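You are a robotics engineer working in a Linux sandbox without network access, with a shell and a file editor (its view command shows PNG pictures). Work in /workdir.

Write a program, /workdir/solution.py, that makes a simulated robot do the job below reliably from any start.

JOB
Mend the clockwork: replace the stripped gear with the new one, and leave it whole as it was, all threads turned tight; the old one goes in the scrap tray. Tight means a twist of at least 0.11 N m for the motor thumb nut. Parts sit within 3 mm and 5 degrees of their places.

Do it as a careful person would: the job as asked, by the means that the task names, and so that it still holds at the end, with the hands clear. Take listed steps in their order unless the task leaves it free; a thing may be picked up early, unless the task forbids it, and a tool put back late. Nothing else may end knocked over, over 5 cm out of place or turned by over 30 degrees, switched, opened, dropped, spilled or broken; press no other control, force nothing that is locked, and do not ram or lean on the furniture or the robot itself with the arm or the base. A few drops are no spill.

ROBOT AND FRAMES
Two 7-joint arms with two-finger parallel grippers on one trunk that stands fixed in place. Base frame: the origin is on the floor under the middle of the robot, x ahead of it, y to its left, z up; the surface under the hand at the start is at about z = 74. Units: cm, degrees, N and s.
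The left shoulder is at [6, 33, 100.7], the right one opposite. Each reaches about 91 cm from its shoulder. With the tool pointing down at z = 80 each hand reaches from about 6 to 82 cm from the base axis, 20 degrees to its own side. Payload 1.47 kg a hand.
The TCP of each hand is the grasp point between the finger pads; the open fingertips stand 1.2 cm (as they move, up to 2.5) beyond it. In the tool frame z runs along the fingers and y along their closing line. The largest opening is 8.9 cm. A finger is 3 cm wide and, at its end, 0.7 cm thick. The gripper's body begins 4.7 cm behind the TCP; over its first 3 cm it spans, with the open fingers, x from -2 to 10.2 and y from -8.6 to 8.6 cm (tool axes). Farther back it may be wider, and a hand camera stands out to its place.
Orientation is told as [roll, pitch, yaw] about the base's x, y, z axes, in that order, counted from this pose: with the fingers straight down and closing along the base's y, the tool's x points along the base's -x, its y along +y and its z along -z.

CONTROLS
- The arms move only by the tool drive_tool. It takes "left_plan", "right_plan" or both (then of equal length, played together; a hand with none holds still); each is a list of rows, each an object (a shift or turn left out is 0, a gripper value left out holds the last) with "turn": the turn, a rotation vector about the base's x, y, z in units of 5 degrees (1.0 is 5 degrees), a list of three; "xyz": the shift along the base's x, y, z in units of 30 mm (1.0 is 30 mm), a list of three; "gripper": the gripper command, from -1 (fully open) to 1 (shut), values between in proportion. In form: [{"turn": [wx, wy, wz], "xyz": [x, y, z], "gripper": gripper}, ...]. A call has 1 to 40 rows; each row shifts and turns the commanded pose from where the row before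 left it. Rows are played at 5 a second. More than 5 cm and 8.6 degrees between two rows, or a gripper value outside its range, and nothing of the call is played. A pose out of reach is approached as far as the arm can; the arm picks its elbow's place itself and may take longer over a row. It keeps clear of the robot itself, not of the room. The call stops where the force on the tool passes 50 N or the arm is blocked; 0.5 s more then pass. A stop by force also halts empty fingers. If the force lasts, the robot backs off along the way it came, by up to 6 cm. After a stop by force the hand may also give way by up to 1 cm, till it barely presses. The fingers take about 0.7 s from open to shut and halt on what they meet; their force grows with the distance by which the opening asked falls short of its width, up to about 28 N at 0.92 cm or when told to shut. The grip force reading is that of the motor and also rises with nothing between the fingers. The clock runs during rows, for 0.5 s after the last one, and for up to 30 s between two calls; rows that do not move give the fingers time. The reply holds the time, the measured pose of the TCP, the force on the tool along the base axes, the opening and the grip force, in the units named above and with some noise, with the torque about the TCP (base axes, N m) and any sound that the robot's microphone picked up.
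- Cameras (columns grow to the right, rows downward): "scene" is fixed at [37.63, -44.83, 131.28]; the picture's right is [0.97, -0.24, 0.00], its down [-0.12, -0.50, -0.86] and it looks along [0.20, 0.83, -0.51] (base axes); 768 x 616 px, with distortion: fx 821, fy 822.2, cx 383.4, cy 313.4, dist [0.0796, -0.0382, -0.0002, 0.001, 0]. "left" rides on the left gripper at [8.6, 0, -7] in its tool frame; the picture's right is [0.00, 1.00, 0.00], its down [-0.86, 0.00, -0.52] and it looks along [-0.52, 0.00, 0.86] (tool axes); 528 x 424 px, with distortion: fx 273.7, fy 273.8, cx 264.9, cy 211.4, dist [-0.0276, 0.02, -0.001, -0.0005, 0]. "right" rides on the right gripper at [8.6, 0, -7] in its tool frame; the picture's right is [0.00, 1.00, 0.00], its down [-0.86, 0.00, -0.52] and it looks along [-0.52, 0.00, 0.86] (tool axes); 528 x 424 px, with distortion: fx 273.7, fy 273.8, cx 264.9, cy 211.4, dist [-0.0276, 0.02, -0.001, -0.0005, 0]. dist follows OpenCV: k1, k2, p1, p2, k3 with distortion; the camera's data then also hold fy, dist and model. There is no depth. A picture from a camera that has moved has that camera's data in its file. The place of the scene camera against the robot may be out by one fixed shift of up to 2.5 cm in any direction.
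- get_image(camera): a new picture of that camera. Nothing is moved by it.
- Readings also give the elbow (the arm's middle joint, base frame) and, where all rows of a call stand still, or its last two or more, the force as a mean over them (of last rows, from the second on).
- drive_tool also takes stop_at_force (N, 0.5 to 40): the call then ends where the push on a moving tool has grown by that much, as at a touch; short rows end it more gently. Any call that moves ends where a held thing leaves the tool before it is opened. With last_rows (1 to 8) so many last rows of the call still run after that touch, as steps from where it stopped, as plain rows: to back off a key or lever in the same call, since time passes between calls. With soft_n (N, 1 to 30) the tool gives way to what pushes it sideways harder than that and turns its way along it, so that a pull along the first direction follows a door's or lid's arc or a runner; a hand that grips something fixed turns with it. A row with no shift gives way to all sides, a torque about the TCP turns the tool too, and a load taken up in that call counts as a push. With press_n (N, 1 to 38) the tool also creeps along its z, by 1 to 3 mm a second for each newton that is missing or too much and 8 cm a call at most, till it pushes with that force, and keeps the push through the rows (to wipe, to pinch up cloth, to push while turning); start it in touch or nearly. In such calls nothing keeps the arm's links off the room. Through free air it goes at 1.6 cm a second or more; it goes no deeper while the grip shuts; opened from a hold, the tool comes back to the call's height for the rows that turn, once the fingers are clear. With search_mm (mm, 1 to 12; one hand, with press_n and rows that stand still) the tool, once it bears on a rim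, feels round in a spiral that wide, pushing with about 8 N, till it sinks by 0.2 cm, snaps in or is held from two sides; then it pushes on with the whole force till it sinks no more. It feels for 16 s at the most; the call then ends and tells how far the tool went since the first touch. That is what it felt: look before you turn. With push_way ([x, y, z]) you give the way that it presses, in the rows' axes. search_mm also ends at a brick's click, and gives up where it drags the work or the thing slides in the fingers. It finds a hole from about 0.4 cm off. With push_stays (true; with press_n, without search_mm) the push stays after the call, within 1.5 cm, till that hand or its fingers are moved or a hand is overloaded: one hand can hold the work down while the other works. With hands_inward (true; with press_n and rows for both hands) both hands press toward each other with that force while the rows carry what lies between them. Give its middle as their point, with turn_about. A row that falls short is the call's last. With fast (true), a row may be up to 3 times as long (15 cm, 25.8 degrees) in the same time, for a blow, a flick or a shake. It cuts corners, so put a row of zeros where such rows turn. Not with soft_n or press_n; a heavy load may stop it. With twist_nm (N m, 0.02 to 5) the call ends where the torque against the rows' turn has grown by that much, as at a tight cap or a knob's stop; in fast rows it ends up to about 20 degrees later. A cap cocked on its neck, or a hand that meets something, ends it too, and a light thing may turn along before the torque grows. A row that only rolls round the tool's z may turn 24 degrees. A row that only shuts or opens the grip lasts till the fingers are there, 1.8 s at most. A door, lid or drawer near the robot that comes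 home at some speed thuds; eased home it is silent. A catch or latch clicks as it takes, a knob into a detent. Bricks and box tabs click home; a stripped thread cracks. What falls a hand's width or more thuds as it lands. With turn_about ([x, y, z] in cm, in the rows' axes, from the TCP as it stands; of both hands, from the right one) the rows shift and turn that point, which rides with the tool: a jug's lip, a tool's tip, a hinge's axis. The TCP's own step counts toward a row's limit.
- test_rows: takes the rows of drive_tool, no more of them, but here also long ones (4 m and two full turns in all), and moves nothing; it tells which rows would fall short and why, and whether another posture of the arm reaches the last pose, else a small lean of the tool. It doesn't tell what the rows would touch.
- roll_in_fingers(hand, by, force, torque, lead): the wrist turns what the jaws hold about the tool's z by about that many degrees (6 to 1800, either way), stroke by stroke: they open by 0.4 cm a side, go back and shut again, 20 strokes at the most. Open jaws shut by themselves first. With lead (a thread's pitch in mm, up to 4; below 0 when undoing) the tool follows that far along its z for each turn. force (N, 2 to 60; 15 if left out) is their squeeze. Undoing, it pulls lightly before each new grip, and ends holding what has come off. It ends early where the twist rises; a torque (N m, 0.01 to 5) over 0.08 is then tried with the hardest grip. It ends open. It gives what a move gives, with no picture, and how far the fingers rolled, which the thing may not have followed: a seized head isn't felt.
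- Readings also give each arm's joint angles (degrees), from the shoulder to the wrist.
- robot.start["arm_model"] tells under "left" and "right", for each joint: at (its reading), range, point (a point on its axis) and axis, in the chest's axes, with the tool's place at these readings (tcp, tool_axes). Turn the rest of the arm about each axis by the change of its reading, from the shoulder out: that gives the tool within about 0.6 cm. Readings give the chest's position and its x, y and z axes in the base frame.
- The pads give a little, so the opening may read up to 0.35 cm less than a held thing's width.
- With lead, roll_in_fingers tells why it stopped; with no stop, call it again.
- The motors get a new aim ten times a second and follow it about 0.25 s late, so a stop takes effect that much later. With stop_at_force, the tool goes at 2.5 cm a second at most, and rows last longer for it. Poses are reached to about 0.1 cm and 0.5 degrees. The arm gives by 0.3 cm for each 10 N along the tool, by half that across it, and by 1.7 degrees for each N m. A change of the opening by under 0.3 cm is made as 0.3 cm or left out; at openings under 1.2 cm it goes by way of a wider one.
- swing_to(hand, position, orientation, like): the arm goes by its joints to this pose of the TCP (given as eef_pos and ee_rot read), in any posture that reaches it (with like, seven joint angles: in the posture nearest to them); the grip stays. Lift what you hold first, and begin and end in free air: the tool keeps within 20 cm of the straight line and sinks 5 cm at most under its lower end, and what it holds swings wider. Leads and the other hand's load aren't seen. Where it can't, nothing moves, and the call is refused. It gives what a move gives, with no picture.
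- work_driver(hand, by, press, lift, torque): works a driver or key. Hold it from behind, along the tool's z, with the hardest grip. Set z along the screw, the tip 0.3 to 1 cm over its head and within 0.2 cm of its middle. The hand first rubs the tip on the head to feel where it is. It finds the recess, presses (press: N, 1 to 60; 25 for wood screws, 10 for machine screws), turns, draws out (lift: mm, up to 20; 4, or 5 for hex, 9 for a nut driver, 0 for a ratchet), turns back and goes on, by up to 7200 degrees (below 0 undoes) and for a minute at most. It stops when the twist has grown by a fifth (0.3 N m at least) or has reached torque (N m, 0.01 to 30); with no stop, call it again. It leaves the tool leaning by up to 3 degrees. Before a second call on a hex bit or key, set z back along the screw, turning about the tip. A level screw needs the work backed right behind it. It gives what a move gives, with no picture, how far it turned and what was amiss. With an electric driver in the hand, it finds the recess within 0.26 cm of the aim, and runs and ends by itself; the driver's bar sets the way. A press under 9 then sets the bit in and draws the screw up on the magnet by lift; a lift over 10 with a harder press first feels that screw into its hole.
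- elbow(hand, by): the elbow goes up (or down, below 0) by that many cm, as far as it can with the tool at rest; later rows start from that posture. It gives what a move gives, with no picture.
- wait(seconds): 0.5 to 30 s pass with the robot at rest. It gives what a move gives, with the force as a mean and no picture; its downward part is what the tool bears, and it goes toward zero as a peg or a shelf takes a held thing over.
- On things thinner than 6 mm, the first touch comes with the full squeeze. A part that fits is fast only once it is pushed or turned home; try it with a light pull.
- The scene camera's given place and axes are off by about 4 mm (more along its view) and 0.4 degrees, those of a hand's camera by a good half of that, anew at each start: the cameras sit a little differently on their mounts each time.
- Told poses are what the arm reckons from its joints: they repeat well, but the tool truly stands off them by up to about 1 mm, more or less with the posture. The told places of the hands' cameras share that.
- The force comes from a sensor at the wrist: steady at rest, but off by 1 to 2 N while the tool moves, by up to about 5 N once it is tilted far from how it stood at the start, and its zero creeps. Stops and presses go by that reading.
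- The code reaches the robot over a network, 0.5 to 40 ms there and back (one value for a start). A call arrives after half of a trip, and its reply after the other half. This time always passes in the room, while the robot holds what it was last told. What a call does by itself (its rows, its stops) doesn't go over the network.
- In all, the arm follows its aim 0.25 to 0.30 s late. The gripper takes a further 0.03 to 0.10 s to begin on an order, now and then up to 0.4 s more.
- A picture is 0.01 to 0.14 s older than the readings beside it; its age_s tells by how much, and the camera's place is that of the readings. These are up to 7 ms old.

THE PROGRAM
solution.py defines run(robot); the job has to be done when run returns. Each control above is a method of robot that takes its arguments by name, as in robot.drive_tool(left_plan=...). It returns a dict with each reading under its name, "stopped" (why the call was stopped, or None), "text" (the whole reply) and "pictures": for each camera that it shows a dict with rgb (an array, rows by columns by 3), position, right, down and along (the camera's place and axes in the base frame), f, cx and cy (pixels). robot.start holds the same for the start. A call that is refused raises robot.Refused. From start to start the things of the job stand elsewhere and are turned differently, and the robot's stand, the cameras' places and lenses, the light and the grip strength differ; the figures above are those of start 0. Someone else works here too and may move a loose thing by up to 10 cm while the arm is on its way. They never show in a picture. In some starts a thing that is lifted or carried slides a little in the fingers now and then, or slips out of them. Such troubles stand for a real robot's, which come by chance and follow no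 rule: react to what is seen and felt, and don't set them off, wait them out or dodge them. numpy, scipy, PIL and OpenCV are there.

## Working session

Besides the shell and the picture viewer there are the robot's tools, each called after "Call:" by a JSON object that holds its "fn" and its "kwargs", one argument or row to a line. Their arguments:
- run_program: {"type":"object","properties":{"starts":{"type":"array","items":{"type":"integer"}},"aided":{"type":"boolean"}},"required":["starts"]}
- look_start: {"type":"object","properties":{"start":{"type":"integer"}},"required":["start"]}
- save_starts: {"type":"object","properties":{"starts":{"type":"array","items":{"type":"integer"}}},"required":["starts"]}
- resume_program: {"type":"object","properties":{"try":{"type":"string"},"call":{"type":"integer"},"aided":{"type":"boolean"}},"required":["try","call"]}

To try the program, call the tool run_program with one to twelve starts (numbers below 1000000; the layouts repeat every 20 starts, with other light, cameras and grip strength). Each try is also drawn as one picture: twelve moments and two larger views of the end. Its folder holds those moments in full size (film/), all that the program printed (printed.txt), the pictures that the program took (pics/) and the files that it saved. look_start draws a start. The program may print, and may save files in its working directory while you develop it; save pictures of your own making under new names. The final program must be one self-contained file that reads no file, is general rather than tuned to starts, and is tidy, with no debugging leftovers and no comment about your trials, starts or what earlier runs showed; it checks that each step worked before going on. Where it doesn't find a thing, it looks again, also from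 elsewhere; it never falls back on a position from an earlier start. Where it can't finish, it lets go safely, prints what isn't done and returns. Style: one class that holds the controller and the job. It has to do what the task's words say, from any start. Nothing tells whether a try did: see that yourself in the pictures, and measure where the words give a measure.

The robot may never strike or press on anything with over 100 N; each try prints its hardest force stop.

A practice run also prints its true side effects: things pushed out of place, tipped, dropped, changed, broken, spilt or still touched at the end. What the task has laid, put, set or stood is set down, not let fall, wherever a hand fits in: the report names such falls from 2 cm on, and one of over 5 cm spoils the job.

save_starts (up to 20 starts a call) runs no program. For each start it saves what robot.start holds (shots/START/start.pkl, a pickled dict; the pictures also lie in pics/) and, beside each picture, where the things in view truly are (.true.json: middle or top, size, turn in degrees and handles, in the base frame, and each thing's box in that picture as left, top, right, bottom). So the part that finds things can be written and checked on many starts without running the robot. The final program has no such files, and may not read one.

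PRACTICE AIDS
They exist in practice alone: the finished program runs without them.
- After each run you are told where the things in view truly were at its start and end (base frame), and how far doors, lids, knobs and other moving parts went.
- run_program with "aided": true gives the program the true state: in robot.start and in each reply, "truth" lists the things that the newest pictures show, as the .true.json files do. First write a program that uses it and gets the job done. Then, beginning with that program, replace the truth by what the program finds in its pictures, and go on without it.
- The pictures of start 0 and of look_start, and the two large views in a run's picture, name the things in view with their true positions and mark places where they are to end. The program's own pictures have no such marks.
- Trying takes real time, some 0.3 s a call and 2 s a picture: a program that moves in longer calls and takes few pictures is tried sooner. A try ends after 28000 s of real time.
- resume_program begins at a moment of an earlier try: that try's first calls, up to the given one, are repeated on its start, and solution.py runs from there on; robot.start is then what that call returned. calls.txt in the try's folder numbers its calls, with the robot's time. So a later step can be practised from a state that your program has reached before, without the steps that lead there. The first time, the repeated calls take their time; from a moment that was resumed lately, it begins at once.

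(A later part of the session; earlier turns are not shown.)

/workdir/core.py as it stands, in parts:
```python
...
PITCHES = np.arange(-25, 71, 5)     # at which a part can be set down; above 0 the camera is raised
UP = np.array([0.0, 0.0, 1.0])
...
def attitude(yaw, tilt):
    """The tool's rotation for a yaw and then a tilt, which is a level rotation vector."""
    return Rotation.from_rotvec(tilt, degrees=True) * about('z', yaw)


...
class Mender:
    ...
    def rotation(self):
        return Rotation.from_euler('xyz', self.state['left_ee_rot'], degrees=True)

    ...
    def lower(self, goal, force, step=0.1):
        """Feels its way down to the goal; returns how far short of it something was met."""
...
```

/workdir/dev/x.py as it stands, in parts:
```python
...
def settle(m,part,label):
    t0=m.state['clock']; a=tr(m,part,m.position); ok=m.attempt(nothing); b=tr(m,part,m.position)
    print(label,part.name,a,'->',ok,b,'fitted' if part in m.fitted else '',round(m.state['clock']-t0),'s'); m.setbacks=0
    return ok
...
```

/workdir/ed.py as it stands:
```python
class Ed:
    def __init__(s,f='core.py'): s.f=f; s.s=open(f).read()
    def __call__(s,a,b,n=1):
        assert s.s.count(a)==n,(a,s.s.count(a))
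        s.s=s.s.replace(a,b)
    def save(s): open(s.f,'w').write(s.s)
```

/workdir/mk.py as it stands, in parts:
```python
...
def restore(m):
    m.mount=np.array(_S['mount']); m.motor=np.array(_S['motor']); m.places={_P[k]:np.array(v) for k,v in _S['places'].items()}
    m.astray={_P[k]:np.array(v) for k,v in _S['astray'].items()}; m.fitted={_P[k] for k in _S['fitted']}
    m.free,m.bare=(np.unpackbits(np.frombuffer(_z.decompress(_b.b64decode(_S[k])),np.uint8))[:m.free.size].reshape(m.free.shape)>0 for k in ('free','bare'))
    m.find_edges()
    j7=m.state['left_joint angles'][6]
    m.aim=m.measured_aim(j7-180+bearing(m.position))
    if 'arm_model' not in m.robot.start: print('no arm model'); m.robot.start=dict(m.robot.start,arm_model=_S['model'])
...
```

```bash
cd /workdir && cut -c1-200 runs/030_start18/log.txt | tail -48
```

```text
   > scan 0.64 [36.632  3.691 74.7  ]
   > fits [(3760, 179), (3738, 176), (3720, 179), (3675, 176), (3582, 163), (3019, 6), (2963, 17), (2946, 17), (2924, 20)]
   > outline 0.94 [37.845  9.025 74.146] [-0.014 -0.001 -1.   ]
   > plan 0.0 0.0 (np.float64(-103.15435149910752), array([-0.068,  0.795, -0.   ])) [ 5.9   0.   -0.05] 0 [-0.  0. -1.]
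#11 move/cross/travel 501.6 [37.61, 11.02, 86.49] [0.2, 0.3, 135.2] F [0.2, -1.2, 0.4] T -0.01 g 5.0 0.1 el 21 j7 -37  
#12 move/cross/travel 505.5 [39.13, 14.77, 86.48] [0.3, 0.4, -103.2] F [0.3, -0.9, 0.1] T 0.0 g 5.0 0.0 el 11 j7 63  
#13 mind_elbow/cross/travel 506.5 [39.13, 14.76, 86.47] [0.2, 0.4, -103.4] F [0.5, -0.7, 0.0] T 0.0 g 5.0 0.0 el 14 j7 67  
#14 move/cross/travel 507.4 [39.21, 14.78, 86.49] [-0.5, 0.2, -103.3] F [0.4, -1.1, -0.1] T -0.01 g 5.0 0.1 el 14 j7 67  
#15 move/lower/turn_up 513.4 [39.19, 14.81, 76.37] [-0.5, 0.2, -103.3] F [0.3, -1.0, 0.5] T -0.01 g 5.0 0.1 el 11 j7 60  
#16 set_jaws/close_on/turn_up 514.3 [39.19, 14.77, 76.46] [-0.3, 0.1, -103.4] F [0.3, -0.9, 2.8] T -0.01 g 3.8 27.4 el 11 j7 60  
#17 move/lift/draw_up 515.3 [39.16, 14.8, 76.64] [-0.5, 0.2, -103.4] F [0.3, -0.6, -0.3] T -0.01 g 3.8 28.3 el 11 j7 61  
#18 move/lift/draw_up 516.4 [39.2, 14.81, 77.24] [-0.5, 0.2, -103.3] F [0.2, -0.9, 0.1] T -0.02 g 3.8 28.3 el 12 j7 61  
#19 move/lift/draw_up 518.8 [39.2, 14.81, 79.45] [-0.5, 0.2, -103.3] F [0.5, -0.9, -0.5] T -0.01 g 3.8 27.8 el 12 j7 63  
#20 move/lift/travel 520.2 [39.15, 14.83, 86.54] [-0.7, 0.2, -103.3] F [0.3, -0.8, -0.4] T 0.0 g 3.8 28.1 el 14 j7 67  
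#21 move/cross/travel 521.6 [37.68, 18.15, 90.64] [0.2, 0.2, -90.4] F [0.5, -0.9, 0.0] T 0.0 g 3.8 27.8 el 14 j7 76  
#22 move/cross/travel 523.8 [37.71, 18.18, 90.6] [-0.4, 49.1, -90.7] F [0.1, -0.4, 0.2] T 0.0 g 3.8 28.5 el 7 j7 95  
#23 move/cross/travel 525.7 [37.73, 18.16, 90.63] [-109.8, 89.7, 160.2] F [-0.5, 0.0, 0.0] T -0.08 g 3.8 28.2 el 4 j7 103  
#24 move/lower/turn_over 528.8 [37.73, 18.16, 87.53] [-110.8, 89.7, 159.2] F [0.0, 0.4, 1.0] T -0.03 g 3.8 27.9 el 4 j7 106 stopped in row 13 (left hand): the force on the tool changed by as much as w
#25 move/lower/turn_over 529.8 [37.72, 18.16, 87.53] [-113.1, 89.8, 156.9] F [0.1, 0.2, 0.9] T -0.03 g 3.8 27.8 el 4 j7 106 stopped in row 2 (left hand): the force on the tool changed by as much as wa
#26 move/turn_over/turn_up 531.5 [37.64, 15.92, 87.57] [-3.1, 88.4, -93.0] F [-0.3, 1.6, 5.4] T 0.01 g 3.8 27.8 el 4 j7 106  
#27 move/turn_over/turn_up 533.2 [37.73, 14.17, 87.59] [0.0, 87.4, -89.7] F [-0.2, -0.3, 1.8] T -0.04 g 3.8 28.4 el 4 j7 107 stopped in row 6 (left hand): the force on the tool changed by as much as w
#28 move/turn_over/turn_up 534.5 [37.75, 13.64, 87.57] [1.7, 87.8, -87.8] F [-0.6, 0.6, 0.8] T -0.07 g 3.8 27.4 el 4 j7 107 stopped in row 4 (left hand): the force on the tool changed by as much as wa
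#29 move/turn_over/turn_up 535.9 [37.81, 13.03, 87.52] [2.5, 87.8, -86.8] F [-0.7, 0.3, 0.5] T -0.12 g 3.8 27.8 el 4 j7 108 stopped in row 4 (left hand): the force on the tool changed by as much as wa
#30 move/turn_over/turn_up 537.1 [37.83, 12.56, 87.47] [2.7, 88.0, -86.4] F [-0.2, 0.2, 0.1] T -0.04 g 3.8 27.8 el 4 j7 108 stopped in row 4 (left hand): the force on the tool changed by as much as wa
#31 move/turn_over/turn_up 538.3 [37.83, 12.06, 87.4] [12.4, 88.3, -76.6] F [-0.4, -0.3, 0.1] T -0.07 g 3.84 27.9 el 4 j7 108 stopped in row 3 (left hand): the force on the tool changed by as much as 
#32 move/turn_over/turn_up 539.6 [37.9, 11.67, 87.23] [14.0, 88.4, -74.8] F [0.0, -0.1, 0.2] T -0.01 g 3.84 28.1 el 3 j7 108 stopped in row 4 (left hand): the force on the tool changed by as much as w
#33 move/turn_over/turn_up 540.8 [37.88, 11.21, 87.05] [19.4, 88.6, -69.3] F [-0.6, -0.1, 0.3] T -0.09 g 3.84 27.9 el 3 j7 109 stopped in row 4 (left hand): the force on the tool changed by as much as
#34 set_jaws/let_go/turn_over 541.8 [37.87, 11.2, 87.05] [19.3, 88.6, -69.4] F [-0.7, 0.3, 0.7] T -0.11 g 4.96 0.1 el 3 j7 109  
#35 move/lift/let_go 543.1 [37.85, 11.21, 89.07] [5.3, 72.4, -84.5] F [-0.3, 0.0, 0.5] T -0.06 g 4.96 0.0 el 4 j7 109  
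#36 move/lift/let_go 544.1 [37.85, 11.18, 89.05] [5.4, 72.5, -84.5] F [-0.1, -0.2, 0.9] T -0.03 g 4.96 0.1 el 4 j7 109  
#37 move/cross/travel 546.6 [37.47, 12.36, 86.84] [1.4, 7.9, -80.9] F [0.1, -0.9, 0.2] T 0.01 g 8.84 0.1 el 12 j7 97  
#38 move/cross/travel 547.8 [37.33, 12.51, 86.5] [0.2, 0.3, -80.3] F [0.1, -0.6, 0.5] T 0.0 g 8.84 0.0 el 14 j7 93  
#39 PIC 6 circle/locate/recover
#40 move/cross/travel 550.6 [39.53, 11.17, 86.47] [-0.1, 0.1, -160.3] F [0.1, -0.7, 0.1] T 0.0 g 8.84 0.1 el 19 j7 25  
#41 PIC 7 circle/locate/recover
#42 move/cross/travel 553.4 [38.68, 8.77, 86.53] [-0.1, 0.2, 119.6] F [0.5, -0.5, 0.4] T -0.01 g 8.84 0.1 el 26 j7 -37  
#43 PIC 8 circle/locate/recover
#44 move/cross/travel 556.2 [36.16, 9.26, 86.56] [0.1, 0.0, 39.4] F [0.1, -0.5, 0.4] T 0.0 g 8.84 0.0 el 26 j7 -118  
#45 PIC 9 circle/locate/recover
   > scan 0.68 [37.867 14.554 74.7  ]
   > fits [(4188, 1), (4155, 0), (4145, 2), (4135, 5), (3583, 19), (3509, 175), (3505, 175), (3398, 168), (3348, 161)]
   > outline 0.94 [37.884  8.715 74.891] [-0.013 -0.     1.   ]
   > cover fits [[  37.899    8.711   74.923 -178.455   -0.233    0.02 ]
 [  37.918    8.743   74.962 -178.373    0.054   -0.311]
 [  37.93     8.747   74.975 -178.341   -0.157    0.135]
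 [  37.913    8.729   74.944 -178.348   -0.171    0.001]]
#46 PIC 10 tr/settle/MAIN
   > TRUTH cover ([37.9, 8.8, 74.5], 0)
```

View /workdir/runs/030_start18/film.png

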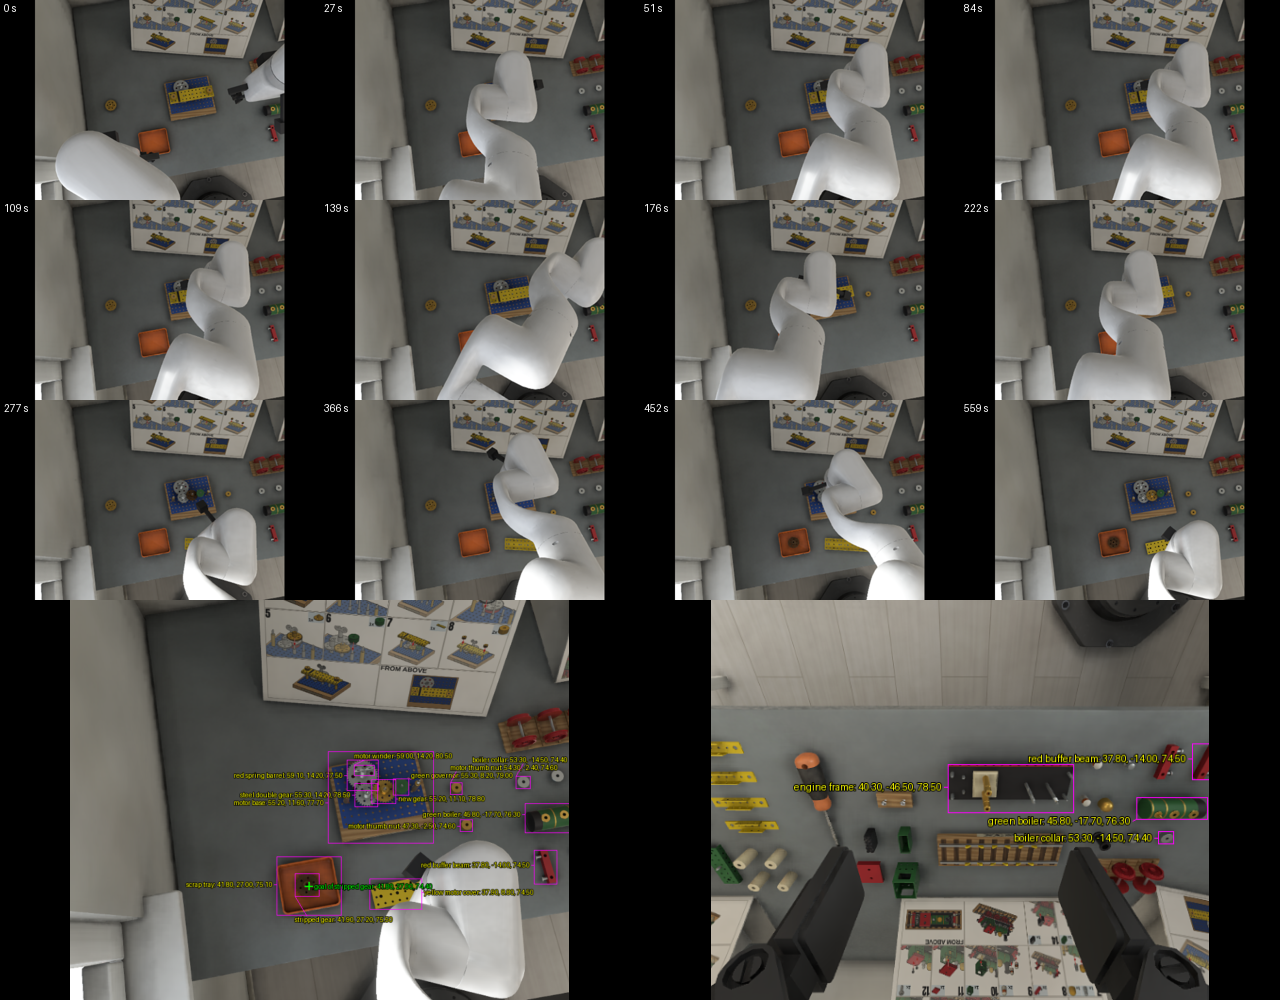

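```bash
cd /workdir && grep "#2[4-9] \|#3[0-4] " runs/030_start18/log.txt | cut -c100-400; tail -25 runs/030_start18/calls.txt | cut -c1-250; ls runs/030_start18 runs/030_start18/film
```

```text
3 g 3.8 27.9 el 4 j7 106 stopped in row 13 (left hand): the force on the tool changed by as much as was asked; the commanded pose now lies on the row's line, as far along as the tool got 
3 g 3.8 27.8 el 4 j7 106 stopped in row 2 (left hand): the force on the tool changed by as much as was asked; the commanded pose now lies on the row's line, as far along as the tool got 
1 g 3.8 27.8 el 4 j7 106  
04 g 3.8 28.4 el 4 j7 107 stopped in row 6 (left hand): the force on the tool changed by as much as was asked; the commanded pose now lies on the row's line, as far along as the tool got 
7 g 3.8 27.4 el 4 j7 107 stopped in row 4 (left hand): the force on the tool changed by as much as was asked; the commanded pose now lies on the row's line, as far along as the tool got 
2 g 3.8 27.8 el 4 j7 108 stopped in row 4 (left hand): the force on the tool changed by as much as was asked; the commanded pose now lies on the row's line, as far along as the tool got 
4 g 3.8 27.8 el 4 j7 108 stopped in row 4 (left hand): the force on the tool changed by as much as was asked; the commanded pose now lies on the row's line, as far along as the tool got 
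07 g 3.84 27.9 el 4 j7 108 stopped in row 3 (left hand): the force on the tool changed by as much as was asked; the commanded pose now lies on the row's line, as far along as the tool got 
1 g 3.84 28.1 el 3 j7 108 stopped in row 4 (left hand): the force on the tool changed by as much as was asked; the commanded pose now lies on the row's line, as far along as the tool got 
.09 g 3.84 27.9 el 3 j7 109 stopped in row 4 (left hand): the force on the tool changed by as much as was asked; the commanded pose now lies on the row's line, as far along as the tool got 
0.11 g 4.96 0.1 el 3 j7 109  
324 523.8 s drive_tool
325 525.7 s drive_tool
326 528.8 s drive_tool
327 529.8 s drive_tool
328 531.5 s drive_tool
329 533.2 s drive_tool
330 534.5 s drive_tool
331 535.9 s drive_tool
332 537.1 s drive_tool
333 538.3 s drive_tool
334 539.6 s drive_tool
335 540.8 s drive_tool
336 541.8 s drive_tool
337 543.1 s drive_tool
338 544.1 s drive_tool
339 546.6 s drive_tool
340 547.8 s drive_tool
341 547.8 s get_image
342 550.6 s drive_tool
343 550.6 s get_image
344 553.4 s drive_tool
345 553.4 s get_image
346 556.2 s drive_tool
347 556.2 s get_image
348 558.6 s get_image
runs/030_start18:
001_tr-settle-MAIN.pkl
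002_circle-locate-recover.pkl
003_circle-locate-recover.pkl
004_circle-locate-recover.pkl
005_circle-locate-recover.pkl
006_circle-locate-recover.pkl
007_circle-locate-recover.pkl
008_circle-locate-recover.pkl
009_circle-locate-recover.pkl
010_tr-settle-MAIN.pkl
calls.txt
film
film.png
log.txt
pics
printed.txt
solution.py

runs/030_start18/film:
00_0s.png
01_27s.png
02_51s.png
03_84s.png
04_109s.png
05_139s.png
06_176s.png
07_222s.png
08_277s.png
09_366s.png
10_452s.png
11_559s.png
```

```bash
cd /workdir && python3 - <<'EOF'
from ed import Ed
rep=Ed()
rep("step=0.5, stop_at_force=12)","step=0.5, stop_at_force=30)")
rep.save()
EOF
python3 mk.py dev/x.py runs/026_start18/040_*.pkl
```

```text
(no output)
```

Call:
{"fn": "resume_program", "kwargs": {
  "try": "026_start18",
  "call": 302,
  "aided": true
}}

```text
start 18: the program ran to its end; ended at 562 s after 46 calls; force stops 0; side effects: none; picture: runs/031_start18/film.png
truly, at the start (base frame, cm): red spring barrel middle [59.1, 14.2, 77.5], turned -90.0 degrees; steel double gear middle [55.3, 14.2, 78.5], turned -90.0 degrees; new gear middle [57.8, 40.1, 75.1], turned -40.0 degrees; green governor middle [55.3, 8.3, 79.0], turned -90.0 degrees; yellow motor cover middle [55.3, 11.6, 79.6], turned -90.0 degrees; motor winder middle [59.1, 14.2, 80.5], turned -90.0 degrees; motor thumb nut middle [55.3, 17.8, 80.8], turned -90.0 degrees; motor thumb nut middle [55.3, 5.4, 80.8], turned -90.0 degrees; stripped gear middle [55.3, 11.2, 78.8], turned -90.0 degrees; scrap tray top [41.8, 27.0, 74.4], turned -90.0 degrees; motor base middle [55.3, 11.6, 77.7], turned -90.0 degrees; green boiler middle [45.8, -17.7, 76.3], turned -90.0 degrees; boiler collar middle [53.3, -14.5, 74.4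], turned -90.0 degrees; scrap tray middle [41.8, 27.0, 75.1], turned -90.0 degrees; red buffer beam middle [37.8, -14.0, 74.5], turned -90.0 degrees; red wheelset middle [62.3, -15.9, 76.6], turned -90.0 degrees
truly, at the end (base frame, cm): red spring barrel middle [59.1, 14.2, 77.5], turned -90.0 degrees; steel double gear middle [55.3, 14.2, 78.5], turned -90.0 degrees; new gear middle [55.2, 11.1, 78.8], turned 96.0 degrees; green governor middle [55.3, 8.2, 79.0], turned -84.0 degrees; yellow motor cover middle [37.7, 13.3, 74.5], turned 90.0 degrees; motor winder middle [59.0, 14.2, 80.5], turned -90.0 degrees; motor thumb nut middle [47.3, -2.5, 74.6], turned 116.0 degrees; motor thumb nut middle [54.3, -2.4, 74.6], turned 133.0 degrees; stripped gear middle [41.9, 27.2, 75.5], turned -76.0 degrees; scrap tray top [41.8, 27.0, 74.4], turned -90.0 degrees; scrap tray middle [41.8, 27.0, 75.1], turned -90.0 degrees; motor base middle [55.2, 11.6, 77.7], turned -90.0 degrees; red buffer beam middle [37.8, -14.0, 74.5], turned -90.0 degrees; green boiler middle [45.8, -17.7, 76.3], turned -90.0 degrees; engine frame middle [40.3, -46.5, 78.5], turned -90.0 degrees; boiler collar middle [53.3, -14.5, 74.4], turned -90.0 degrees
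overturned cover ([37.9, 9.1, 74.5], 180) -> True ([37.7, 13.3, 74.5], 0)  74 s
```

```bash
cd /workdir && grep "#2[3-9] \|#3[0-8] " $(ls -d runs/*_start18 | tail -1)/log.txt | cut -c1-190
```

```text
#23 move/lower/turn_over 527.4 [37.7, 18.11, 87.4] [-161.2, 89.5, 108.7] F [0.3, 0.1, 1.4] T 0.03 g 3.84 28.0 el 4 j7 106 stopped in row 13 (left hand): the force on the tool changed by as m
#24 move/lower/turn_over 528.4 [37.71, 18.12, 87.4] [-152.0, 89.6, 117.9] F [-0.1, 0.2, 1.0] T -0.03 g 3.84 27.0 el 4 j7 106 stopped in row 2 (left hand): the force on the tool changed by as
#25 move/turn_over/turn_up 530.1 [37.71, 15.95, 87.49] [-6.2, 88.2, -95.9] F [-0.4, 1.8, 6.0] T 0.0 g 3.84 28.0 el 4 j7 106  
#26 move/turn_over/turn_up 531.9 [37.74, 13.65, 87.46] [0.0, 86.7, -89.7] F [-0.4, 2.1, 16.3] T -0.04 g 3.8 28.1 el 4 j7 107  
#27 move/turn_over/turn_up 533.6 [37.77, 11.06, 86.95] [3.3, 84.1, -86.8] F [-2.2, -4.1, 24.7] T -0.03 g 3.84 28.0 el 4 j7 108  
#28 move/turn_over/turn_up 535.3 [37.71, 9.37, 84.71] [-1.6, 81.1, -91.6] F [-1.0, -0.7, 2.5] T -0.07 g 3.8 27.8 el 4 j7 110  
#29 move/turn_over/turn_up 537.1 [37.65, 7.7, 83.05] [-1.8, 78.7, -91.8] F [-0.1, 0.0, 0.9] T -0.06 g 3.8 27.3 el 3 j7 112  
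#30 move/turn_over/turn_up 538.8 [37.71, 6.35, 81.19] [-1.3, 76.8, -91.2] F [-0.4, 0.1, 2.1] T 0.03 g 3.8 28.2 el 3 j7 114  
#31 move/turn_over/turn_up 540.6 [37.69, 5.36, 79.21] [-0.9, 74.4, -90.9] F [0.1, -0.3, 1.4] T -0.08 g 3.8 28.1 el 3 j7 116  
#32 move/turn_over/turn_up 542.3 [37.67, 4.74, 76.92] [-1.0, 72.4, -91.0] F [-0.4, -0.6, 1.9] T -0.09 g 3.8 28.6 el 3 j7 118  
#33 set_jaws/let_go/turn_over 543.3 [37.67, 4.75, 76.93] [-1.2, 71.8, -91.2] F [-0.4, -0.2, 0.8] T -0.06 g 4.96 0.0 el 3 j7 118  
#34 move/lift/let_go 544.4 [37.71, 4.81, 78.9] [-1.2, 71.8, -91.2] F [-0.5, -0.3, 0.5] T -0.08 g 4.96 0.1 el 3 j7 117  
#35 move/lift/let_go 546.0 [37.68, 4.75, 86.52] [-1.2, 71.8, -91.3] F [0.0, 0.3, 0.6] T -0.01 g 4.96 0.1 el 4 j7 111  
#36 move/cross/travel 548.5 [37.46, 11.39, 86.47] [1.7, 9.9, -81.5] F [0.1, -1.0, 0.1] T 0.0 g 8.84 0.1 el 11 j7 98  
#37 mind_elbow/cross/travel 549.4 [37.45, 11.35, 86.46] [1.7, 10.0, -81.6] F [0.0, -0.6, 0.5] T -0.01 g 8.84 0.1 el 12 j7 99  
#38 move/cross/travel 550.6 [37.37, 12.46, 86.52] [-0.1, -0.1, -80.5] F [0.1, -0.8, 0.2] T -0.01 g 8.84 0.1 el 14 j7 93  
```

```bash
cd /workdir && python3 - <<'EOF'
from ed import Ed
rep=Ed()
rep("""yaw, tilt=90 * aside)
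        self.lower(end + (length - 1) * UP, 3, step=0.3)
        end = self.position + self.rotation.apply(hold) - length * UP
        for slope in np.linspace(80, 10, 8):
            self.lean = (PITCHES[-1] + (90 - PITCHES[-1]) * slope / 90) * aside
            pivot = end + length * (np.cos(np.radians(slope)) * ahead + np.sin(np.radians(slope)) * UP)
""","""yaw, tilt=100 * aside)
        for slope, pitch in np.linspace((80, 100), (7, PITCHES[-1]), 8):
            self.lean = pitch * aside
            pivot = end + attitude(yaw, -slope * aside).apply([length, 0, 0])
""")
rep.save()
EOF
python3 mk.py dev/x.py runs/026_start18/040_*.pkl
```

```text
(no output)
```

Call:
{"fn": "resume_program", "kwargs": {
  "try": "026_start18",
  "call": 302,
  "aided": true
}}

```text
start 18: the program ran to its end; ended at 559 s after 44 calls; force stops 0; side effects: none; picture: runs/032_start18/film.png
truly, at the start (base frame, cm): red spring barrel middle [59.1, 14.2, 77.5], turned -90.0 degrees; steel double gear middle [55.3, 14.2, 78.5], turned -90.0 degrees; new gear middle [57.8, 40.1, 75.1], turned -40.0 degrees; green governor middle [55.3, 8.3, 79.0], turned -90.0 degrees; yellow motor cover middle [55.3, 11.6, 79.6], turned -90.0 degrees; motor winder middle [59.1, 14.2, 80.5], turned -90.0 degrees; motor thumb nut middle [55.3, 17.8, 80.8], turned -90.0 degrees; motor thumb nut middle [55.3, 5.4, 80.8], turned -90.0 degrees; stripped gear middle [55.3, 11.2, 78.8], turned -90.0 degrees; scrap tray top [41.8, 27.0, 74.4], turned -90.0 degrees; motor base middle [55.3, 11.6, 77.7], turned -90.0 degrees; green boiler middle [45.8, -17.7, 76.3], turned -90.0 degrees; boiler collar middle [53.3, -14.5, 74.4], turned -90.0 degrees; scrap tray middle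 [41.8, 27.0, 75.1], turned -90.0 degrees; red buffer beam middle [37.8, -14.0, 74.5], turned -90.0 degrees; red wheelset middle [62.3, -15.9, 76.6], turned -90.0 degrees
truly, at the end (base frame, cm): red spring barrel middle [59.1, 14.2, 77.5], turned -90.0 degrees; steel double gear middle [55.3, 14.2, 78.5], turned -90.0 degrees; new gear middle [55.2, 11.1, 78.8], turned 96.0 degrees; green governor middle [55.3, 8.2, 79.0], turned -84.0 degrees; yellow motor cover middle [37.8, 11.6, 74.5], turned 89.0 degrees; motor winder middle [59.0, 14.2, 80.5], turned -90.0 degrees; motor thumb nut middle [47.3, -2.5, 74.6], turned 116.0 degrees; motor thumb nut middle [54.3, -2.4, 74.6], turned 133.0 degrees; stripped gear middle [41.9, 27.2, 75.5], turned -76.0 degrees; scrap tray top [41.8, 27.0, 74.4], turned -90.0 degrees; scrap tray middle [41.8, 27.0, 75.1], turned -90.0 degrees; motor base middle [55.2, 11.6, 77.7], turned -90.0 degrees; red buffer beam middle [37.8, -14.0, 74.5], turned -90.0 degrees; green boiler middle [45.8, -17.7, 76.3], turned -90.0 degrees; engine frame middle [40.3, -46.5, 78.5], turned -90.0 degrees; boiler collar middle [53.3, -14.5, 74.4], turned -90.0 degrees
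overturned cover ([37.9, 9.1, 74.5], 180) -> True ([37.8, 11.6, 74.5], 0)  72 s
```

```bash
cd /workdir && grep "#2[0-9] \|#3[0-4] " $(ls -d runs/*_start18 | tail -1)/log.txt | cut -c1-190
```

```text
#20 move/cross/travel 520.6 [37.68, 18.09, 90.57] [0.0, 0.1, -90.4] F [0.3, -0.6, -0.1] T -0.01 g 3.8 27.8 el 14 j7 76  
#21 move/cross/travel 522.8 [37.67, 18.09, 90.61] [-0.3, 49.2, -90.7] F [0.0, -0.8, 0.1] T -0.02 g 3.8 28.0 el 7 j7 95  
#22 move/cross/travel 525.0 [37.67, 18.09, 90.55] [-178.1, 79.9, 92.0] F [-0.7, -0.2, 0.1] T -0.12 g 3.8 27.7 el 4 j7 104  
#23 move/turn_over/turn_up 528.1 [37.68, 13.47, 87.02] [-178.9, 79.7, 91.1] F [0.1, 0.4, 3.7] T -0.1 g 3.8 28.2 el 4 j7 106  
#24 move/turn_over/turn_up 529.9 [37.69, 11.15, 86.75] [180.0, 83.0, 90.1] F [-1.0, 1.2, 7.7] T -0.07 g 3.8 28.1 el 4 j7 107  
#25 move/turn_over/turn_up 531.6 [37.68, 8.62, 85.88] [-177.3, 87.4, 92.6] F [-1.6, -3.5, 10.0] T 0.02 g 3.8 27.9 el 4 j7 107  
#26 move/turn_over/turn_up 533.4 [37.64, 6.72, 84.39] [-4.6, 87.9, -94.8] F [0.0, -1.3, 3.7] T -0.09 g 3.8 28.1 el 3 j7 110  
#27 move/turn_over/turn_up 535.1 [37.69, 5.12, 82.66] [-3.7, 83.5, -93.9] F [-0.6, 0.5, 1.7] T -0.01 g 3.8 28.0 el 3 j7 112  
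#28 move/turn_over/turn_up 536.8 [37.6, 3.72, 80.71] [-0.4, 79.1, -90.6] F [0.1, -0.3, 1.9] T -0.03 g 3.8 27.6 el 3 j7 115  
#29 move/turn_over/turn_up 538.6 [37.69, 2.87, 78.65] [-0.3, 74.8, -90.4] F [-0.3, -0.1, 1.6] T -0.06 g 3.8 28.2 el 3 j7 118  
#30 move/turn_over/turn_up 540.3 [37.68, 2.34, 76.37] [-1.0, 69.9, -91.3] F [-0.5, -0.3, 1.2] T -0.03 g 3.8 28.0 el 3 j7 119  
#31 set_jaws/let_go/turn_over 541.3 [37.67, 2.34, 76.38] [-1.0, 70.0, -91.2] F [-0.4, -0.2, 0.7] T -0.06 g 5.04 0.0 el 3 j7 120  
#32 move/lift/let_go 542.4 [37.65, 2.33, 78.41] [-1.0, 69.9, -91.2] F [-0.3, -0.1, 0.5] T -0.05 g 5.04 0.1 el 3 j7 117  
#33 move/lift/let_go 544.0 [37.68, 2.3, 86.5] [-1.0, 69.9, -91.2] F [-0.5, 0.0, 0.6] T -0.08 g 5.04 0.1 el 3 j7 112  
#34 move/cross/travel 546.5 [37.41, 10.98, 86.42] [1.7, 10.6, -81.8] F [0.2, -0.8, 0.2] T 0.0 g 8.84 0.0 el 10 j7 97  
```

```bash
cd /workdir && cat > dev/e32.py <<'EOF'
def MAIN(m):
    restore(m); m.tight=set()
    print(m.astray, [p.name for p in m.fitted])
    for part in list(m.astray): settle(m,part,'tight')
EOF
cat dev/util.py dev/e32.py > dev/x.py; python3 mk.py dev/x.py runs/026_start11/037_*.pkl; grep -n "PIC 37 " runs/026_start11/log.txt; grep -n "PIC 34 " runs/026_start12/log.txt; grep -n "PIC 69 " runs/026_start5/log.txt
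```

```text
350:#313 PIC 37 circle/locate/recover
339:#305 PIC 34 circle/locate/recover
608:#525 PIC 69 circle/locate/recover
```

Call:
{"fn": "resume_program", "kwargs": {
  "try": "026_start11",
  "call": 313,
  "aided": true
}}

```text
start 11: the program ran to its end; ended at 536 s after 30 calls; force stops 0; side effects: none; picture: runs/033_start11/film.png
truly, at the start (base frame, cm): red spring barrel middle [59.1, 19.2, 77.5], turned -90.0 degrees; steel double gear middle [55.3, 19.2, 78.5], turned -90.0 degrees; new gear middle [60.2, 34.5, 75.1], turned 115.0 degrees; green governor middle [55.3, 13.3, 79.0], turned -90.0 degrees; yellow motor cover middle [55.3, 16.6, 79.6], turned -90.0 degrees; motor winder middle [59.1, 19.2, 80.5], turned -90.0 degrees; motor thumb nut middle [55.3, 22.8, 80.8], turned -90.0 degrees; motor thumb nut middle [55.3, 10.4, 80.8], turned -90.0 degrees; stripped gear middle [55.3, 16.2, 78.8], turned -90.0 degrees; scrap tray top [41.8, 32.0, 74.4], turned -90.0 degrees; red wheelset middle [62.3, -10.9, 76.6], turned -90.0 degrees; boiler collar middle [53.3, -9.5, 74.4], turned -90.0 degrees; green boiler middle [45.8, -12.7, 76.3], turned -90.0 degrees; red wheelset middle [62.3, -16.5, 76.6], turned -90.0 degrees; motor base middle [55.3, 16.6, 77.7], turned -90.0 degrees; boiler collar middle [53.3, -15.7, 74.4], turned -90.0 degrees
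truly, at the end (base frame, cm): red spring barrel middle [59.0, 19.2, 77.5], turned -90.0 degrees; steel double gear middle [55.3, 19.2, 78.5], turned -90.0 degrees; new gear middle [55.2, 16.2, 78.8], turned 115.0 degrees; green governor middle [55.2, 13.3, 79.0], turned -91.0 degrees; yellow motor cover middle [42.4, 15.5, 74.5], turned -93.0 degrees; motor winder middle [59.0, 19.2, 80.5], turned -90.0 degrees; motor thumb nut middle [47.3, 2.5, 74.6], turned 109.0 degrees; motor thumb nut middle [54.3, 2.6, 74.6], turned 125.0 degrees; stripped gear middle [41.9, 32.3, 75.5], turned -90.0 degrees; scrap tray top [41.8, 32.0, 74.4], turned -90.0 degrees; motor base middle [55.2, 16.6, 77.7], turned -90.0 degrees; scrap tray middle [41.8, 32.0, 75.1], turned -90.0 degrees; red buffer beam middle [37.8, -9.0, 74.5], turned -90.0 degrees; boiler collar middle [53.3, -9.5, 74.4], turned -90.0 degrees; green boiler middle [45.8, -12.7, 76.3], turned -90.0 degrees; red buffer beam middle [37.8, -15.5, 74.5], turned -90.0 degrees
{Part(name='cover', colour='yellow', half=(1.9, 7.62), bulk=0.9, top=1.0, bore=0.2, grasp=2.65, width=3.81, profile=(), seat=(0.0, 5.05), shelf=(-18.5, -2)): array([46.06, 14.41])} ['governor', 'new gear']
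tight cover ([46.1, 15.6, 74.5], 0) -> True ([42.4, 15.5, 74.5], 0)  50 s
```

```bash
cd /workdir && grep -v "cross/travel\|PIC\|fits\|^ \[" $(ls -d runs/*_start11 | tail -1)/log.txt | cut -c1-190 | head -70
```

```text
   > TRUTH cover ([46.1, 15.6, 74.5], 0)
   > scan 0.69 [46.06  9.61 74.7 ]
   > outline 0.97 [46.123 15.625 74.947] [-0.026 -0.001  1.   ]
   > plan 12.12 1.45 (np.float64(-88.99246299960566), array([50.029,  1.253, -0.   ])) [1.1  0.   0.45] 50 [ 0. -0.  1.]
   > drag [-4.  0.  0.] [46.075 15.645 77.498] -178.41498031787353 0.0
#11 move/lower/drag 507.1 [46.11, 15.61, 77.49] [-0.3, -0.1, -178.4] F [0.1, 0.6, 0.5] T -0.01 g 0.0 19.1 el 20 j7 2 stopped in row 38 (left hand): the force on the tool changed by as much a
#12 move/lower/drag 508.1 [46.1, 15.61, 77.49] [-0.3, -0.1, -178.4] F [-0.1, 0.7, 0.5] T -0.02 g 0.0 19.2 el 20 j7 2 stopped in row 2 (left hand): the force on the tool changed by as much as
#13 move/drag/recover 509.1 [46.13, 15.62, 77.49] [0.4, 0.3, -178.3] F [0.7, 0.7, 2.8] T -0.01 g 0.0 22.2 el 20 j7 1  
#14 move/drag/recover 511.8 [42.24, 15.56, 77.49] [0.5, 0.4, -178.3] F [1.7, 0.1, 4.3] T -0.02 g 0.0 21.9 el 22 j7 6  
#15 move/lift/travel 513.3 [42.11, 15.65, 86.5] [0.3, 0.0, -178.4] F [0.3, 0.6, 0.0] T -0.02 g 0.0 19.2 el 38 j7 40  
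#16 move/lift/tuck_elbow 514.7 [42.07, 15.61, 92.5] [0.3, 0.0, -178.5] F [0.4, 0.6, 0.1] T -0.01 g 0.0 19.3 el 42 j7 45  
#17 swing/tuck_elbow/mind_elbow 516.7 [42.02, 15.65, 92.49] [0.1, 0.2, -178.6] F [0.3, 0.5, -0.2] T -0.01 g 0.0 19.3 el 26 j7 13  
#18 move/tuck_elbow/mind_elbow 518.0 [42.14, 15.63, 86.45] [0.0, -0.2, -178.2] F [0.4, 0.5, 0.3] T 0.0 g 0.0 18.8 el 28 j7 19  
#22 move/lift/tuck_elbow 525.7 [43.86, 16.61, 92.55] [-0.1, -0.3, -150.5] F [0.2, 0.7, -0.1] T -0.01 g 8.88 0.0 el 26 j7 39  
#23 swing/tuck_elbow/mind_elbow 526.5 [43.78, 16.62, 92.48] [0.2, 0.0, -150.6] F [-0.5, 0.1, 0.0] T 0.0 g 8.88 0.0 el 25 j7 38  
#24 move/tuck_elbow/mind_elbow 527.8 [43.92, 16.61, 86.51] [-0.2, 0.3, -150.5] F [0.3, 0.6, 0.2] T 0.0 g 8.88 0.1 el 28 j7 47  
   > scan 0.67 [42.075  9.645 74.7  ]
   > outline 0.86 [42.293 15.537 75.326] [-0.21   0.026  0.977]
   > TRUTH cover ([42.4, 15.5, 74.5], 0)
```

```bash
cd /workdir && python3 mk.py dev/x.py runs/026_start12/034_*.pkl
```

```text
(no output)
```

Call:
{"fn": "resume_program", "kwargs": {
  "try": "026_start12",
  "call": 305,
  "aided": true
}}

```text
start 12: the program ran to its end; ended at 577 s after 62 calls; force stops 0; side effects: none; picture: runs/034_start12/film.png
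truly, at the start (base frame, cm): red spring barrel middle [49.1, 14.2, 77.5], turned -90.0 degrees; steel double gear middle [45.3, 14.2, 78.5], turned -90.0 degrees; new gear middle [49.7, 28.2, 75.1], turned 141.0 degrees; green governor middle [45.3, 8.3, 79.0], turned -90.0 degrees; yellow motor cover middle [45.3, 11.6, 79.6], turned -90.0 degrees; motor winder middle [49.1, 14.2, 80.5], turned -90.0 degrees; motor thumb nut middle [45.3, 17.8, 80.8], turned -90.0 degrees; motor thumb nut middle [45.3, 5.4, 80.8], turned -90.0 degrees; stripped gear middle [45.3, 11.2, 78.8], turned -90.0 degrees; scrap tray top [36.0, 31.0, 74.4], turned 162.0 degrees; motor base middle [45.3, 11.6, 77.7], turned -90.0 degrees; red wheelset middle [52.3, -15.9, 76.6], turned -90.0 degrees; boiler collar middle [43.3, -14.5, 74.4], turned -90.0 degrees; green boiler middle [35.8, -17.7, 76.3], turned -90.0 degrees; red wheelset middle [52.3, -21.5, 76.6], turned -90.0 degrees; boiler collar middle [43.3, -20.7, 74.4], turned -90.0 degrees
truly, at the end (base frame, cm): red spring barrel middle [49.1, 14.2, 77.5], turned -90.0 degrees; steel double gear middle [45.3, 14.2, 78.5], turned -90.0 degrees; new gear middle [45.3, 11.2, 78.8], turned 141.0 degrees; green governor middle [45.3, 8.3, 79.0], turned -90.0 degrees; yellow motor cover middle [26.9, 9.7, 74.5], turned -90.0 degrees; motor winder middle [49.1, 14.2, 80.5], turned -90.0 degrees; motor thumb nut middle [37.4, -2.4, 74.6], turned 122.0 degrees; motor thumb nut middle [44.6, -0.1, 74.6], turned 145.0 degrees; stripped gear middle [36.3, 31.0, 75.5], turned -93.0 degrees; scrap tray top [36.0, 31.0, 74.4], turned 162.0 degrees; motor base middle [45.3, 11.6, 77.7], turned -90.0 degrees; red buffer beam middle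 [27.8, -14.0, 74.5], turned -90.0 degrees; scrap tray middle [36.0, 31.0, 75.1], turned 162.0 degrees; engine frame middle [30.3, -46.5, 78.5], turned -90.0 degrees; green boiler middle [35.8, -17.7, 76.3], turned -90.0 degrees; boiler collar middle [43.3, -14.5, 74.4], turned -90.0 degrees
{Part(name='cover', colour='yellow', half=(1.9, 7.62), bulk=0.9, top=1.0, bore=0.2, grasp=2.65, width=3.81, profile=(), seat=(0.0, 5.05), shelf=(-18.5, -2)): array([40.83, 10.  ])} ['governor', 'new gear']
tight cover ([40.8, 11.1, 76.4], 3) -> True ([26.9, 9.7, 74.5], 0)  103 s
```

```bash
cd /workdir && grep -v "cross/travel\|PIC\|fits\|^ \[" $(ls -d runs/*_start12 | tail -1)/log.txt | cut -c1-170 | head -70; python3 mk.py dev/x.py runs/026_start5/069_*.pkl
```

```text
   > TRUTH cover ([40.8, 11.1, 76.4], 3)
#5 move/lift/tuck_elbow 477.2 [41.8, 8.26, 92.51] [0.0, 0.2, 121.6] F [-1.1, 0.4, -0.2] T 0.01 g 8.84 0.1 el 30 j7 -27  
#6 swing/tuck_elbow/mind_elbow 478.6 [41.87, 8.33, 92.52] [0.1, 0.2, 121.6] F [-1.0, 0.3, 0.4] T 0.0 g 8.84 0.0 el 27 j7 -34  
#7 move/tuck_elbow/mind_elbow 479.9 [41.82, 8.25, 86.54] [0.0, -0.3, 121.6] F [-1.3, 0.6, 0.5] T 0.0 g 8.84 0.0 el 32 j7 -16  
#10 move/lift/tuck_elbow 484.0 [42.56, 10.21, 92.47] [0.2, -0.2, -173.0] F [-1.0, 0.4, 0.1] T 0.0 g 8.84 0.1 el 27 j7 30  
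#11 swing/tuck_elbow/mind_elbow 485.0 [42.58, 10.25, 92.52] [0.2, -0.2, -173.0] F [-1.1, 0.6, 0.2] T 0.0 g 8.84 0.0 el 25 j7 24  
#12 move/tuck_elbow/mind_elbow 486.3 [42.55, 10.3, 86.49] [-0.1, 0.3, -173.1] F [-1.2, 0.6, 0.4] T 0.01 g 8.84 0.1 el 26 j7 30  
   > scan 0.67 [40.83  5.4  76.8 ]
   > outline 0.97 [40.843 11.15  76.796] [-0.028  0.013  1.   ]
   > plan 7.85 0.95 (np.float64(-89.12466415715369), array([ 0.143, -2.502, -0.   ])) [-0.3   0.    0.35] 0 [0. 0. 1.]
   > drag [-4.  0.  0.] [40.828 11.128 79.414] -172.12864908962763 0.0
#19 move/lower/drag 504.6 [40.83, 11.04, 79.45] [-0.3, 0.1, -172.0] F [-1.0, 0.2, 1.1] T -0.01 g 0.0 21.6 el 20 j7 18 stopped in row 31 (left hand): the force on the tool
#20 move/lower/drag 505.6 [40.81, 11.06, 79.45] [-0.3, 0.1, -171.9] F [-1.1, 0.3, 0.7] T 0.0 g 0.0 21.3 el 20 j7 18 stopped in row 2 (left hand): the force on the tool ch
#21 move/drag/recover 506.6 [40.83, 11.06, 79.43] [0.2, 0.4, -171.9] F [-1.6, 0.5, 2.9] T 0.0 g 0.0 22.2 el 20 j7 17  
#22 move/drag/recover 509.4 [36.83, 11.09, 79.26] [0.2, 0.3, -171.9] F [-1.0, 0.4, 0.1] T 0.0 g 0.0 20.7 el 23 j7 24  
#23 move/lift/travel 510.8 [36.86, 11.09, 86.49] [0.2, 0.1, -172.0] F [-1.1, 0.2, 0.1] T 0.0 g 0.0 21.3 el 24 j7 23  
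   > scan 0.65 [39.632  5.129 76.1  ]
   > outline 0.92 [39.585 11.129 76.286] [-0.283  0.025  0.959]
   > plan 0.04 0.0 (np.float64(-90.08721159012248), array([  0.052, -19.642,   0.   ])) [-0.1   0.    0.75] 0 [0. 0. 1.]
#36 move/lower/turn_up 540.7 [39.0, 11.03, 77.71] [19.8, 0.1, -90.1] F [-1.0, 0.2, 0.1] T -0.02 g 4.96 0.1 el 13 j7 78  
#37 set_jaws/close_on/turn_up 541.9 [39.0, 11.03, 77.71] [19.7, 0.1, -90.1] F [-1.0, 0.2, 0.1] T -0.02 g 3.8 27.8 el 13 j7 78  
#38 move/lift/draw_up 542.8 [38.99, 11.02, 78.02] [19.8, 0.1, -90.1] F [-1.3, 0.5, -0.3] T -0.04 g 3.8 27.3 el 14 j7 78  
#39 move/lift/draw_up 544.0 [39.0, 11.04, 78.54] [19.7, 0.1, -90.1] F [-0.9, 0.3, -0.4] T -0.04 g 3.8 27.7 el 14 j7 79  
#40 move/lift/draw_up 546.4 [38.99, 11.03, 80.67] [19.8, 0.2, -90.1] F [-1.1, 0.1, -0.6] T -0.03 g 3.8 27.8 el 15 j7 83  
#41 move/lift/travel 548.0 [38.98, 11.1, 86.56] [19.8, 0.1, -90.1] F [-1.2, 0.4, -0.6] T -0.04 g 3.8 27.7 el 17 j7 88  
#44 move/set_down/lay_down 551.7 [26.86, 9.56, 86.51] [0.2, 0.2, -90.2] F [-0.9, 0.3, -0.5] T -0.01 g 3.8 27.9 el 21 j7 98  
#45 move/set_down/lay_down 553.2 [26.83, 9.61, 78.96] [0.1, 0.2, -90.2] F [-1.0, 0.6, -0.2] T 0.0 g 3.8 28.4 el 19 j7 94  
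#46 move/lower/set_down 556.9 [26.87, 9.6, 76.49] [0.2, 0.1, -90.2] F [-1.0, 0.6, 0.4] T -0.02 g 3.8 28.1 el 18 j7 92 stopped in row 15 (left hand): the force on the tool
#47 move/lower/set_down 557.9 [26.87, 9.61, 76.48] [0.1, 0.1, -90.2] F [-1.3, 1.0, 0.7] T -0.03 g 3.8 28.5 el 18 j7 92 stopped in row 3 (left hand): the force on the tool
   > set down 0.08
#48 set_jaws/let_go/leave 558.9 [26.86, 9.6, 76.48] [0.1, 0.1, -90.2] F [-1.0, 0.3, 0.0] T -0.01 g 4.96 0.1 el 18 j7 92  
#49 move/lift/let_go 560.1 [26.83, 9.62, 78.49] [0.2, 0.1, -90.2] F [-0.7, 0.5, -0.1] T -0.01 g 4.96 0.2 el 19 j7 94  
#50 move/lift/let_go 561.7 [26.87, 9.68, 86.51] [0.1, 0.1, -90.2] F [-1.1, 0.4, 0.2] T -0.01 g 4.96 0.1 el 22 j7 99  
   > scan 0.67 [26.873  3.713 74.7  ]
   > outline 0.93 [26.872  9.664 74.93 ] [-0.     0.002  1.   ]
   > TRUTH cover ([26.9, 9.7, 74.5], 0)
```

Call:
{"fn": "resume_program", "kwargs": {
  "try": "026_start5",
  "call": 525,
  "aided": true
}}

```text
start 5: the program ran to its end; ended at 981 s after 53 calls; force stops 0; side effects: none; picture: runs/035_start5/film.png
truly, at the start (base frame, cm): red spring barrel middle [59.1, 14.2, 77.5], turned -90.0 degrees; steel double gear middle [55.3, 14.2, 78.5], turned -90.0 degrees; new gear middle [36.8, 25.2, 75.1], turned -147.0 degrees; yellow motor cover middle [55.3, 11.6, 79.6], turned -90.0 degrees; motor winder middle [59.1, 14.2, 80.5], turned -90.0 degrees; motor thumb nut middle [55.3, 17.8, 80.8], turned -90.0 degrees; motor thumb nut middle [55.3, 5.4, 80.8], turned -90.0 degrees; stripped gear middle [55.3, 11.2, 78.8], turned -90.0 degrees; scrap tray top [62.5, 30.8, 74.4], turned -150.0 degrees; green boiler middle [45.8, -17.7, 76.3], turned -90.0 degrees; red buffer beam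 middle [37.8, -14.0, 74.5], turned -90.0 degrees; boiler collar middle [53.3, -14.5, 74.4], turned -90.0 degrees; boiler collar middle [53.3, -20.7, 74.4], turned -90.0 degrees; red buffer beam middle [37.8, -20.5, 74.5], turned -90.0 degrees; red wheelset middle [62.3, -15.9, 76.6], turned -90.0 degrees; red wheelset middle [62.3, -21.5, 76.6], turned -90.0 degrees
truly, at the end (base frame, cm): red spring barrel middle [59.1, 14.2, 77.5], turned -90.0 degrees; steel double gear middle [55.3, 14.2, 78.5], turned -90.0 degrees; new gear middle [55.3, 11.3, 78.8], turned -147.0 degrees; green governor middle [55.3, 8.4, 79.0], turned -154.0 degrees; yellow motor cover middle [55.2, 11.7, 79.6], turned -90.0 degrees; motor winder middle [59.0, 14.3, 80.5], turned -90.0 degrees; motor thumb nut middle [40.3, 7.0, 74.6], turned -45.0 degrees; motor thumb nut middle [55.3, 5.5, 80.8], turned 124.0 degrees; stripped gear middle [62.7, 31.0, 75.5], turned -91.0 degrees; scrap tray top [62.5, 30.8, 74.4], turned -150.0 degrees; motor base middle [55.2, 11.7, 77.7], turned -90.0 degrees; red buffer beam middle [37.8, -14.0, 74.5], turned -90.0 degrees; green boiler middle [45.8, -17.7, 76.3], turned -90.0 degrees; boiler collar middle [53.3, -14.5, 74.4], turned -90.0 degrees; red buffer beam middle [37.8, -20.5, 74.5], turned -90.0 degrees; engine frame middle [40.3, -46.5, 78.5], turned -90.0 degrees
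{Part(name='second thumb nut', colour='brass', half=(0.95,), bulk=0.75, top=1.3, bore=0.27, grasp=2.8, width=1.87, profile=((0.55, 0.2, True), (0.95, 1.3, True)), seat=(6.2, 6.1), shelf=(-8, -14)): array([49.02,  1.81])} ['first thumb nut', 'governor', 'cover', 'new gear']
tight second thumb nut ([51.6, 1.5, 75.0], 90) -> True ([40.3, 7.0, 74.6], 0)  91 s
```

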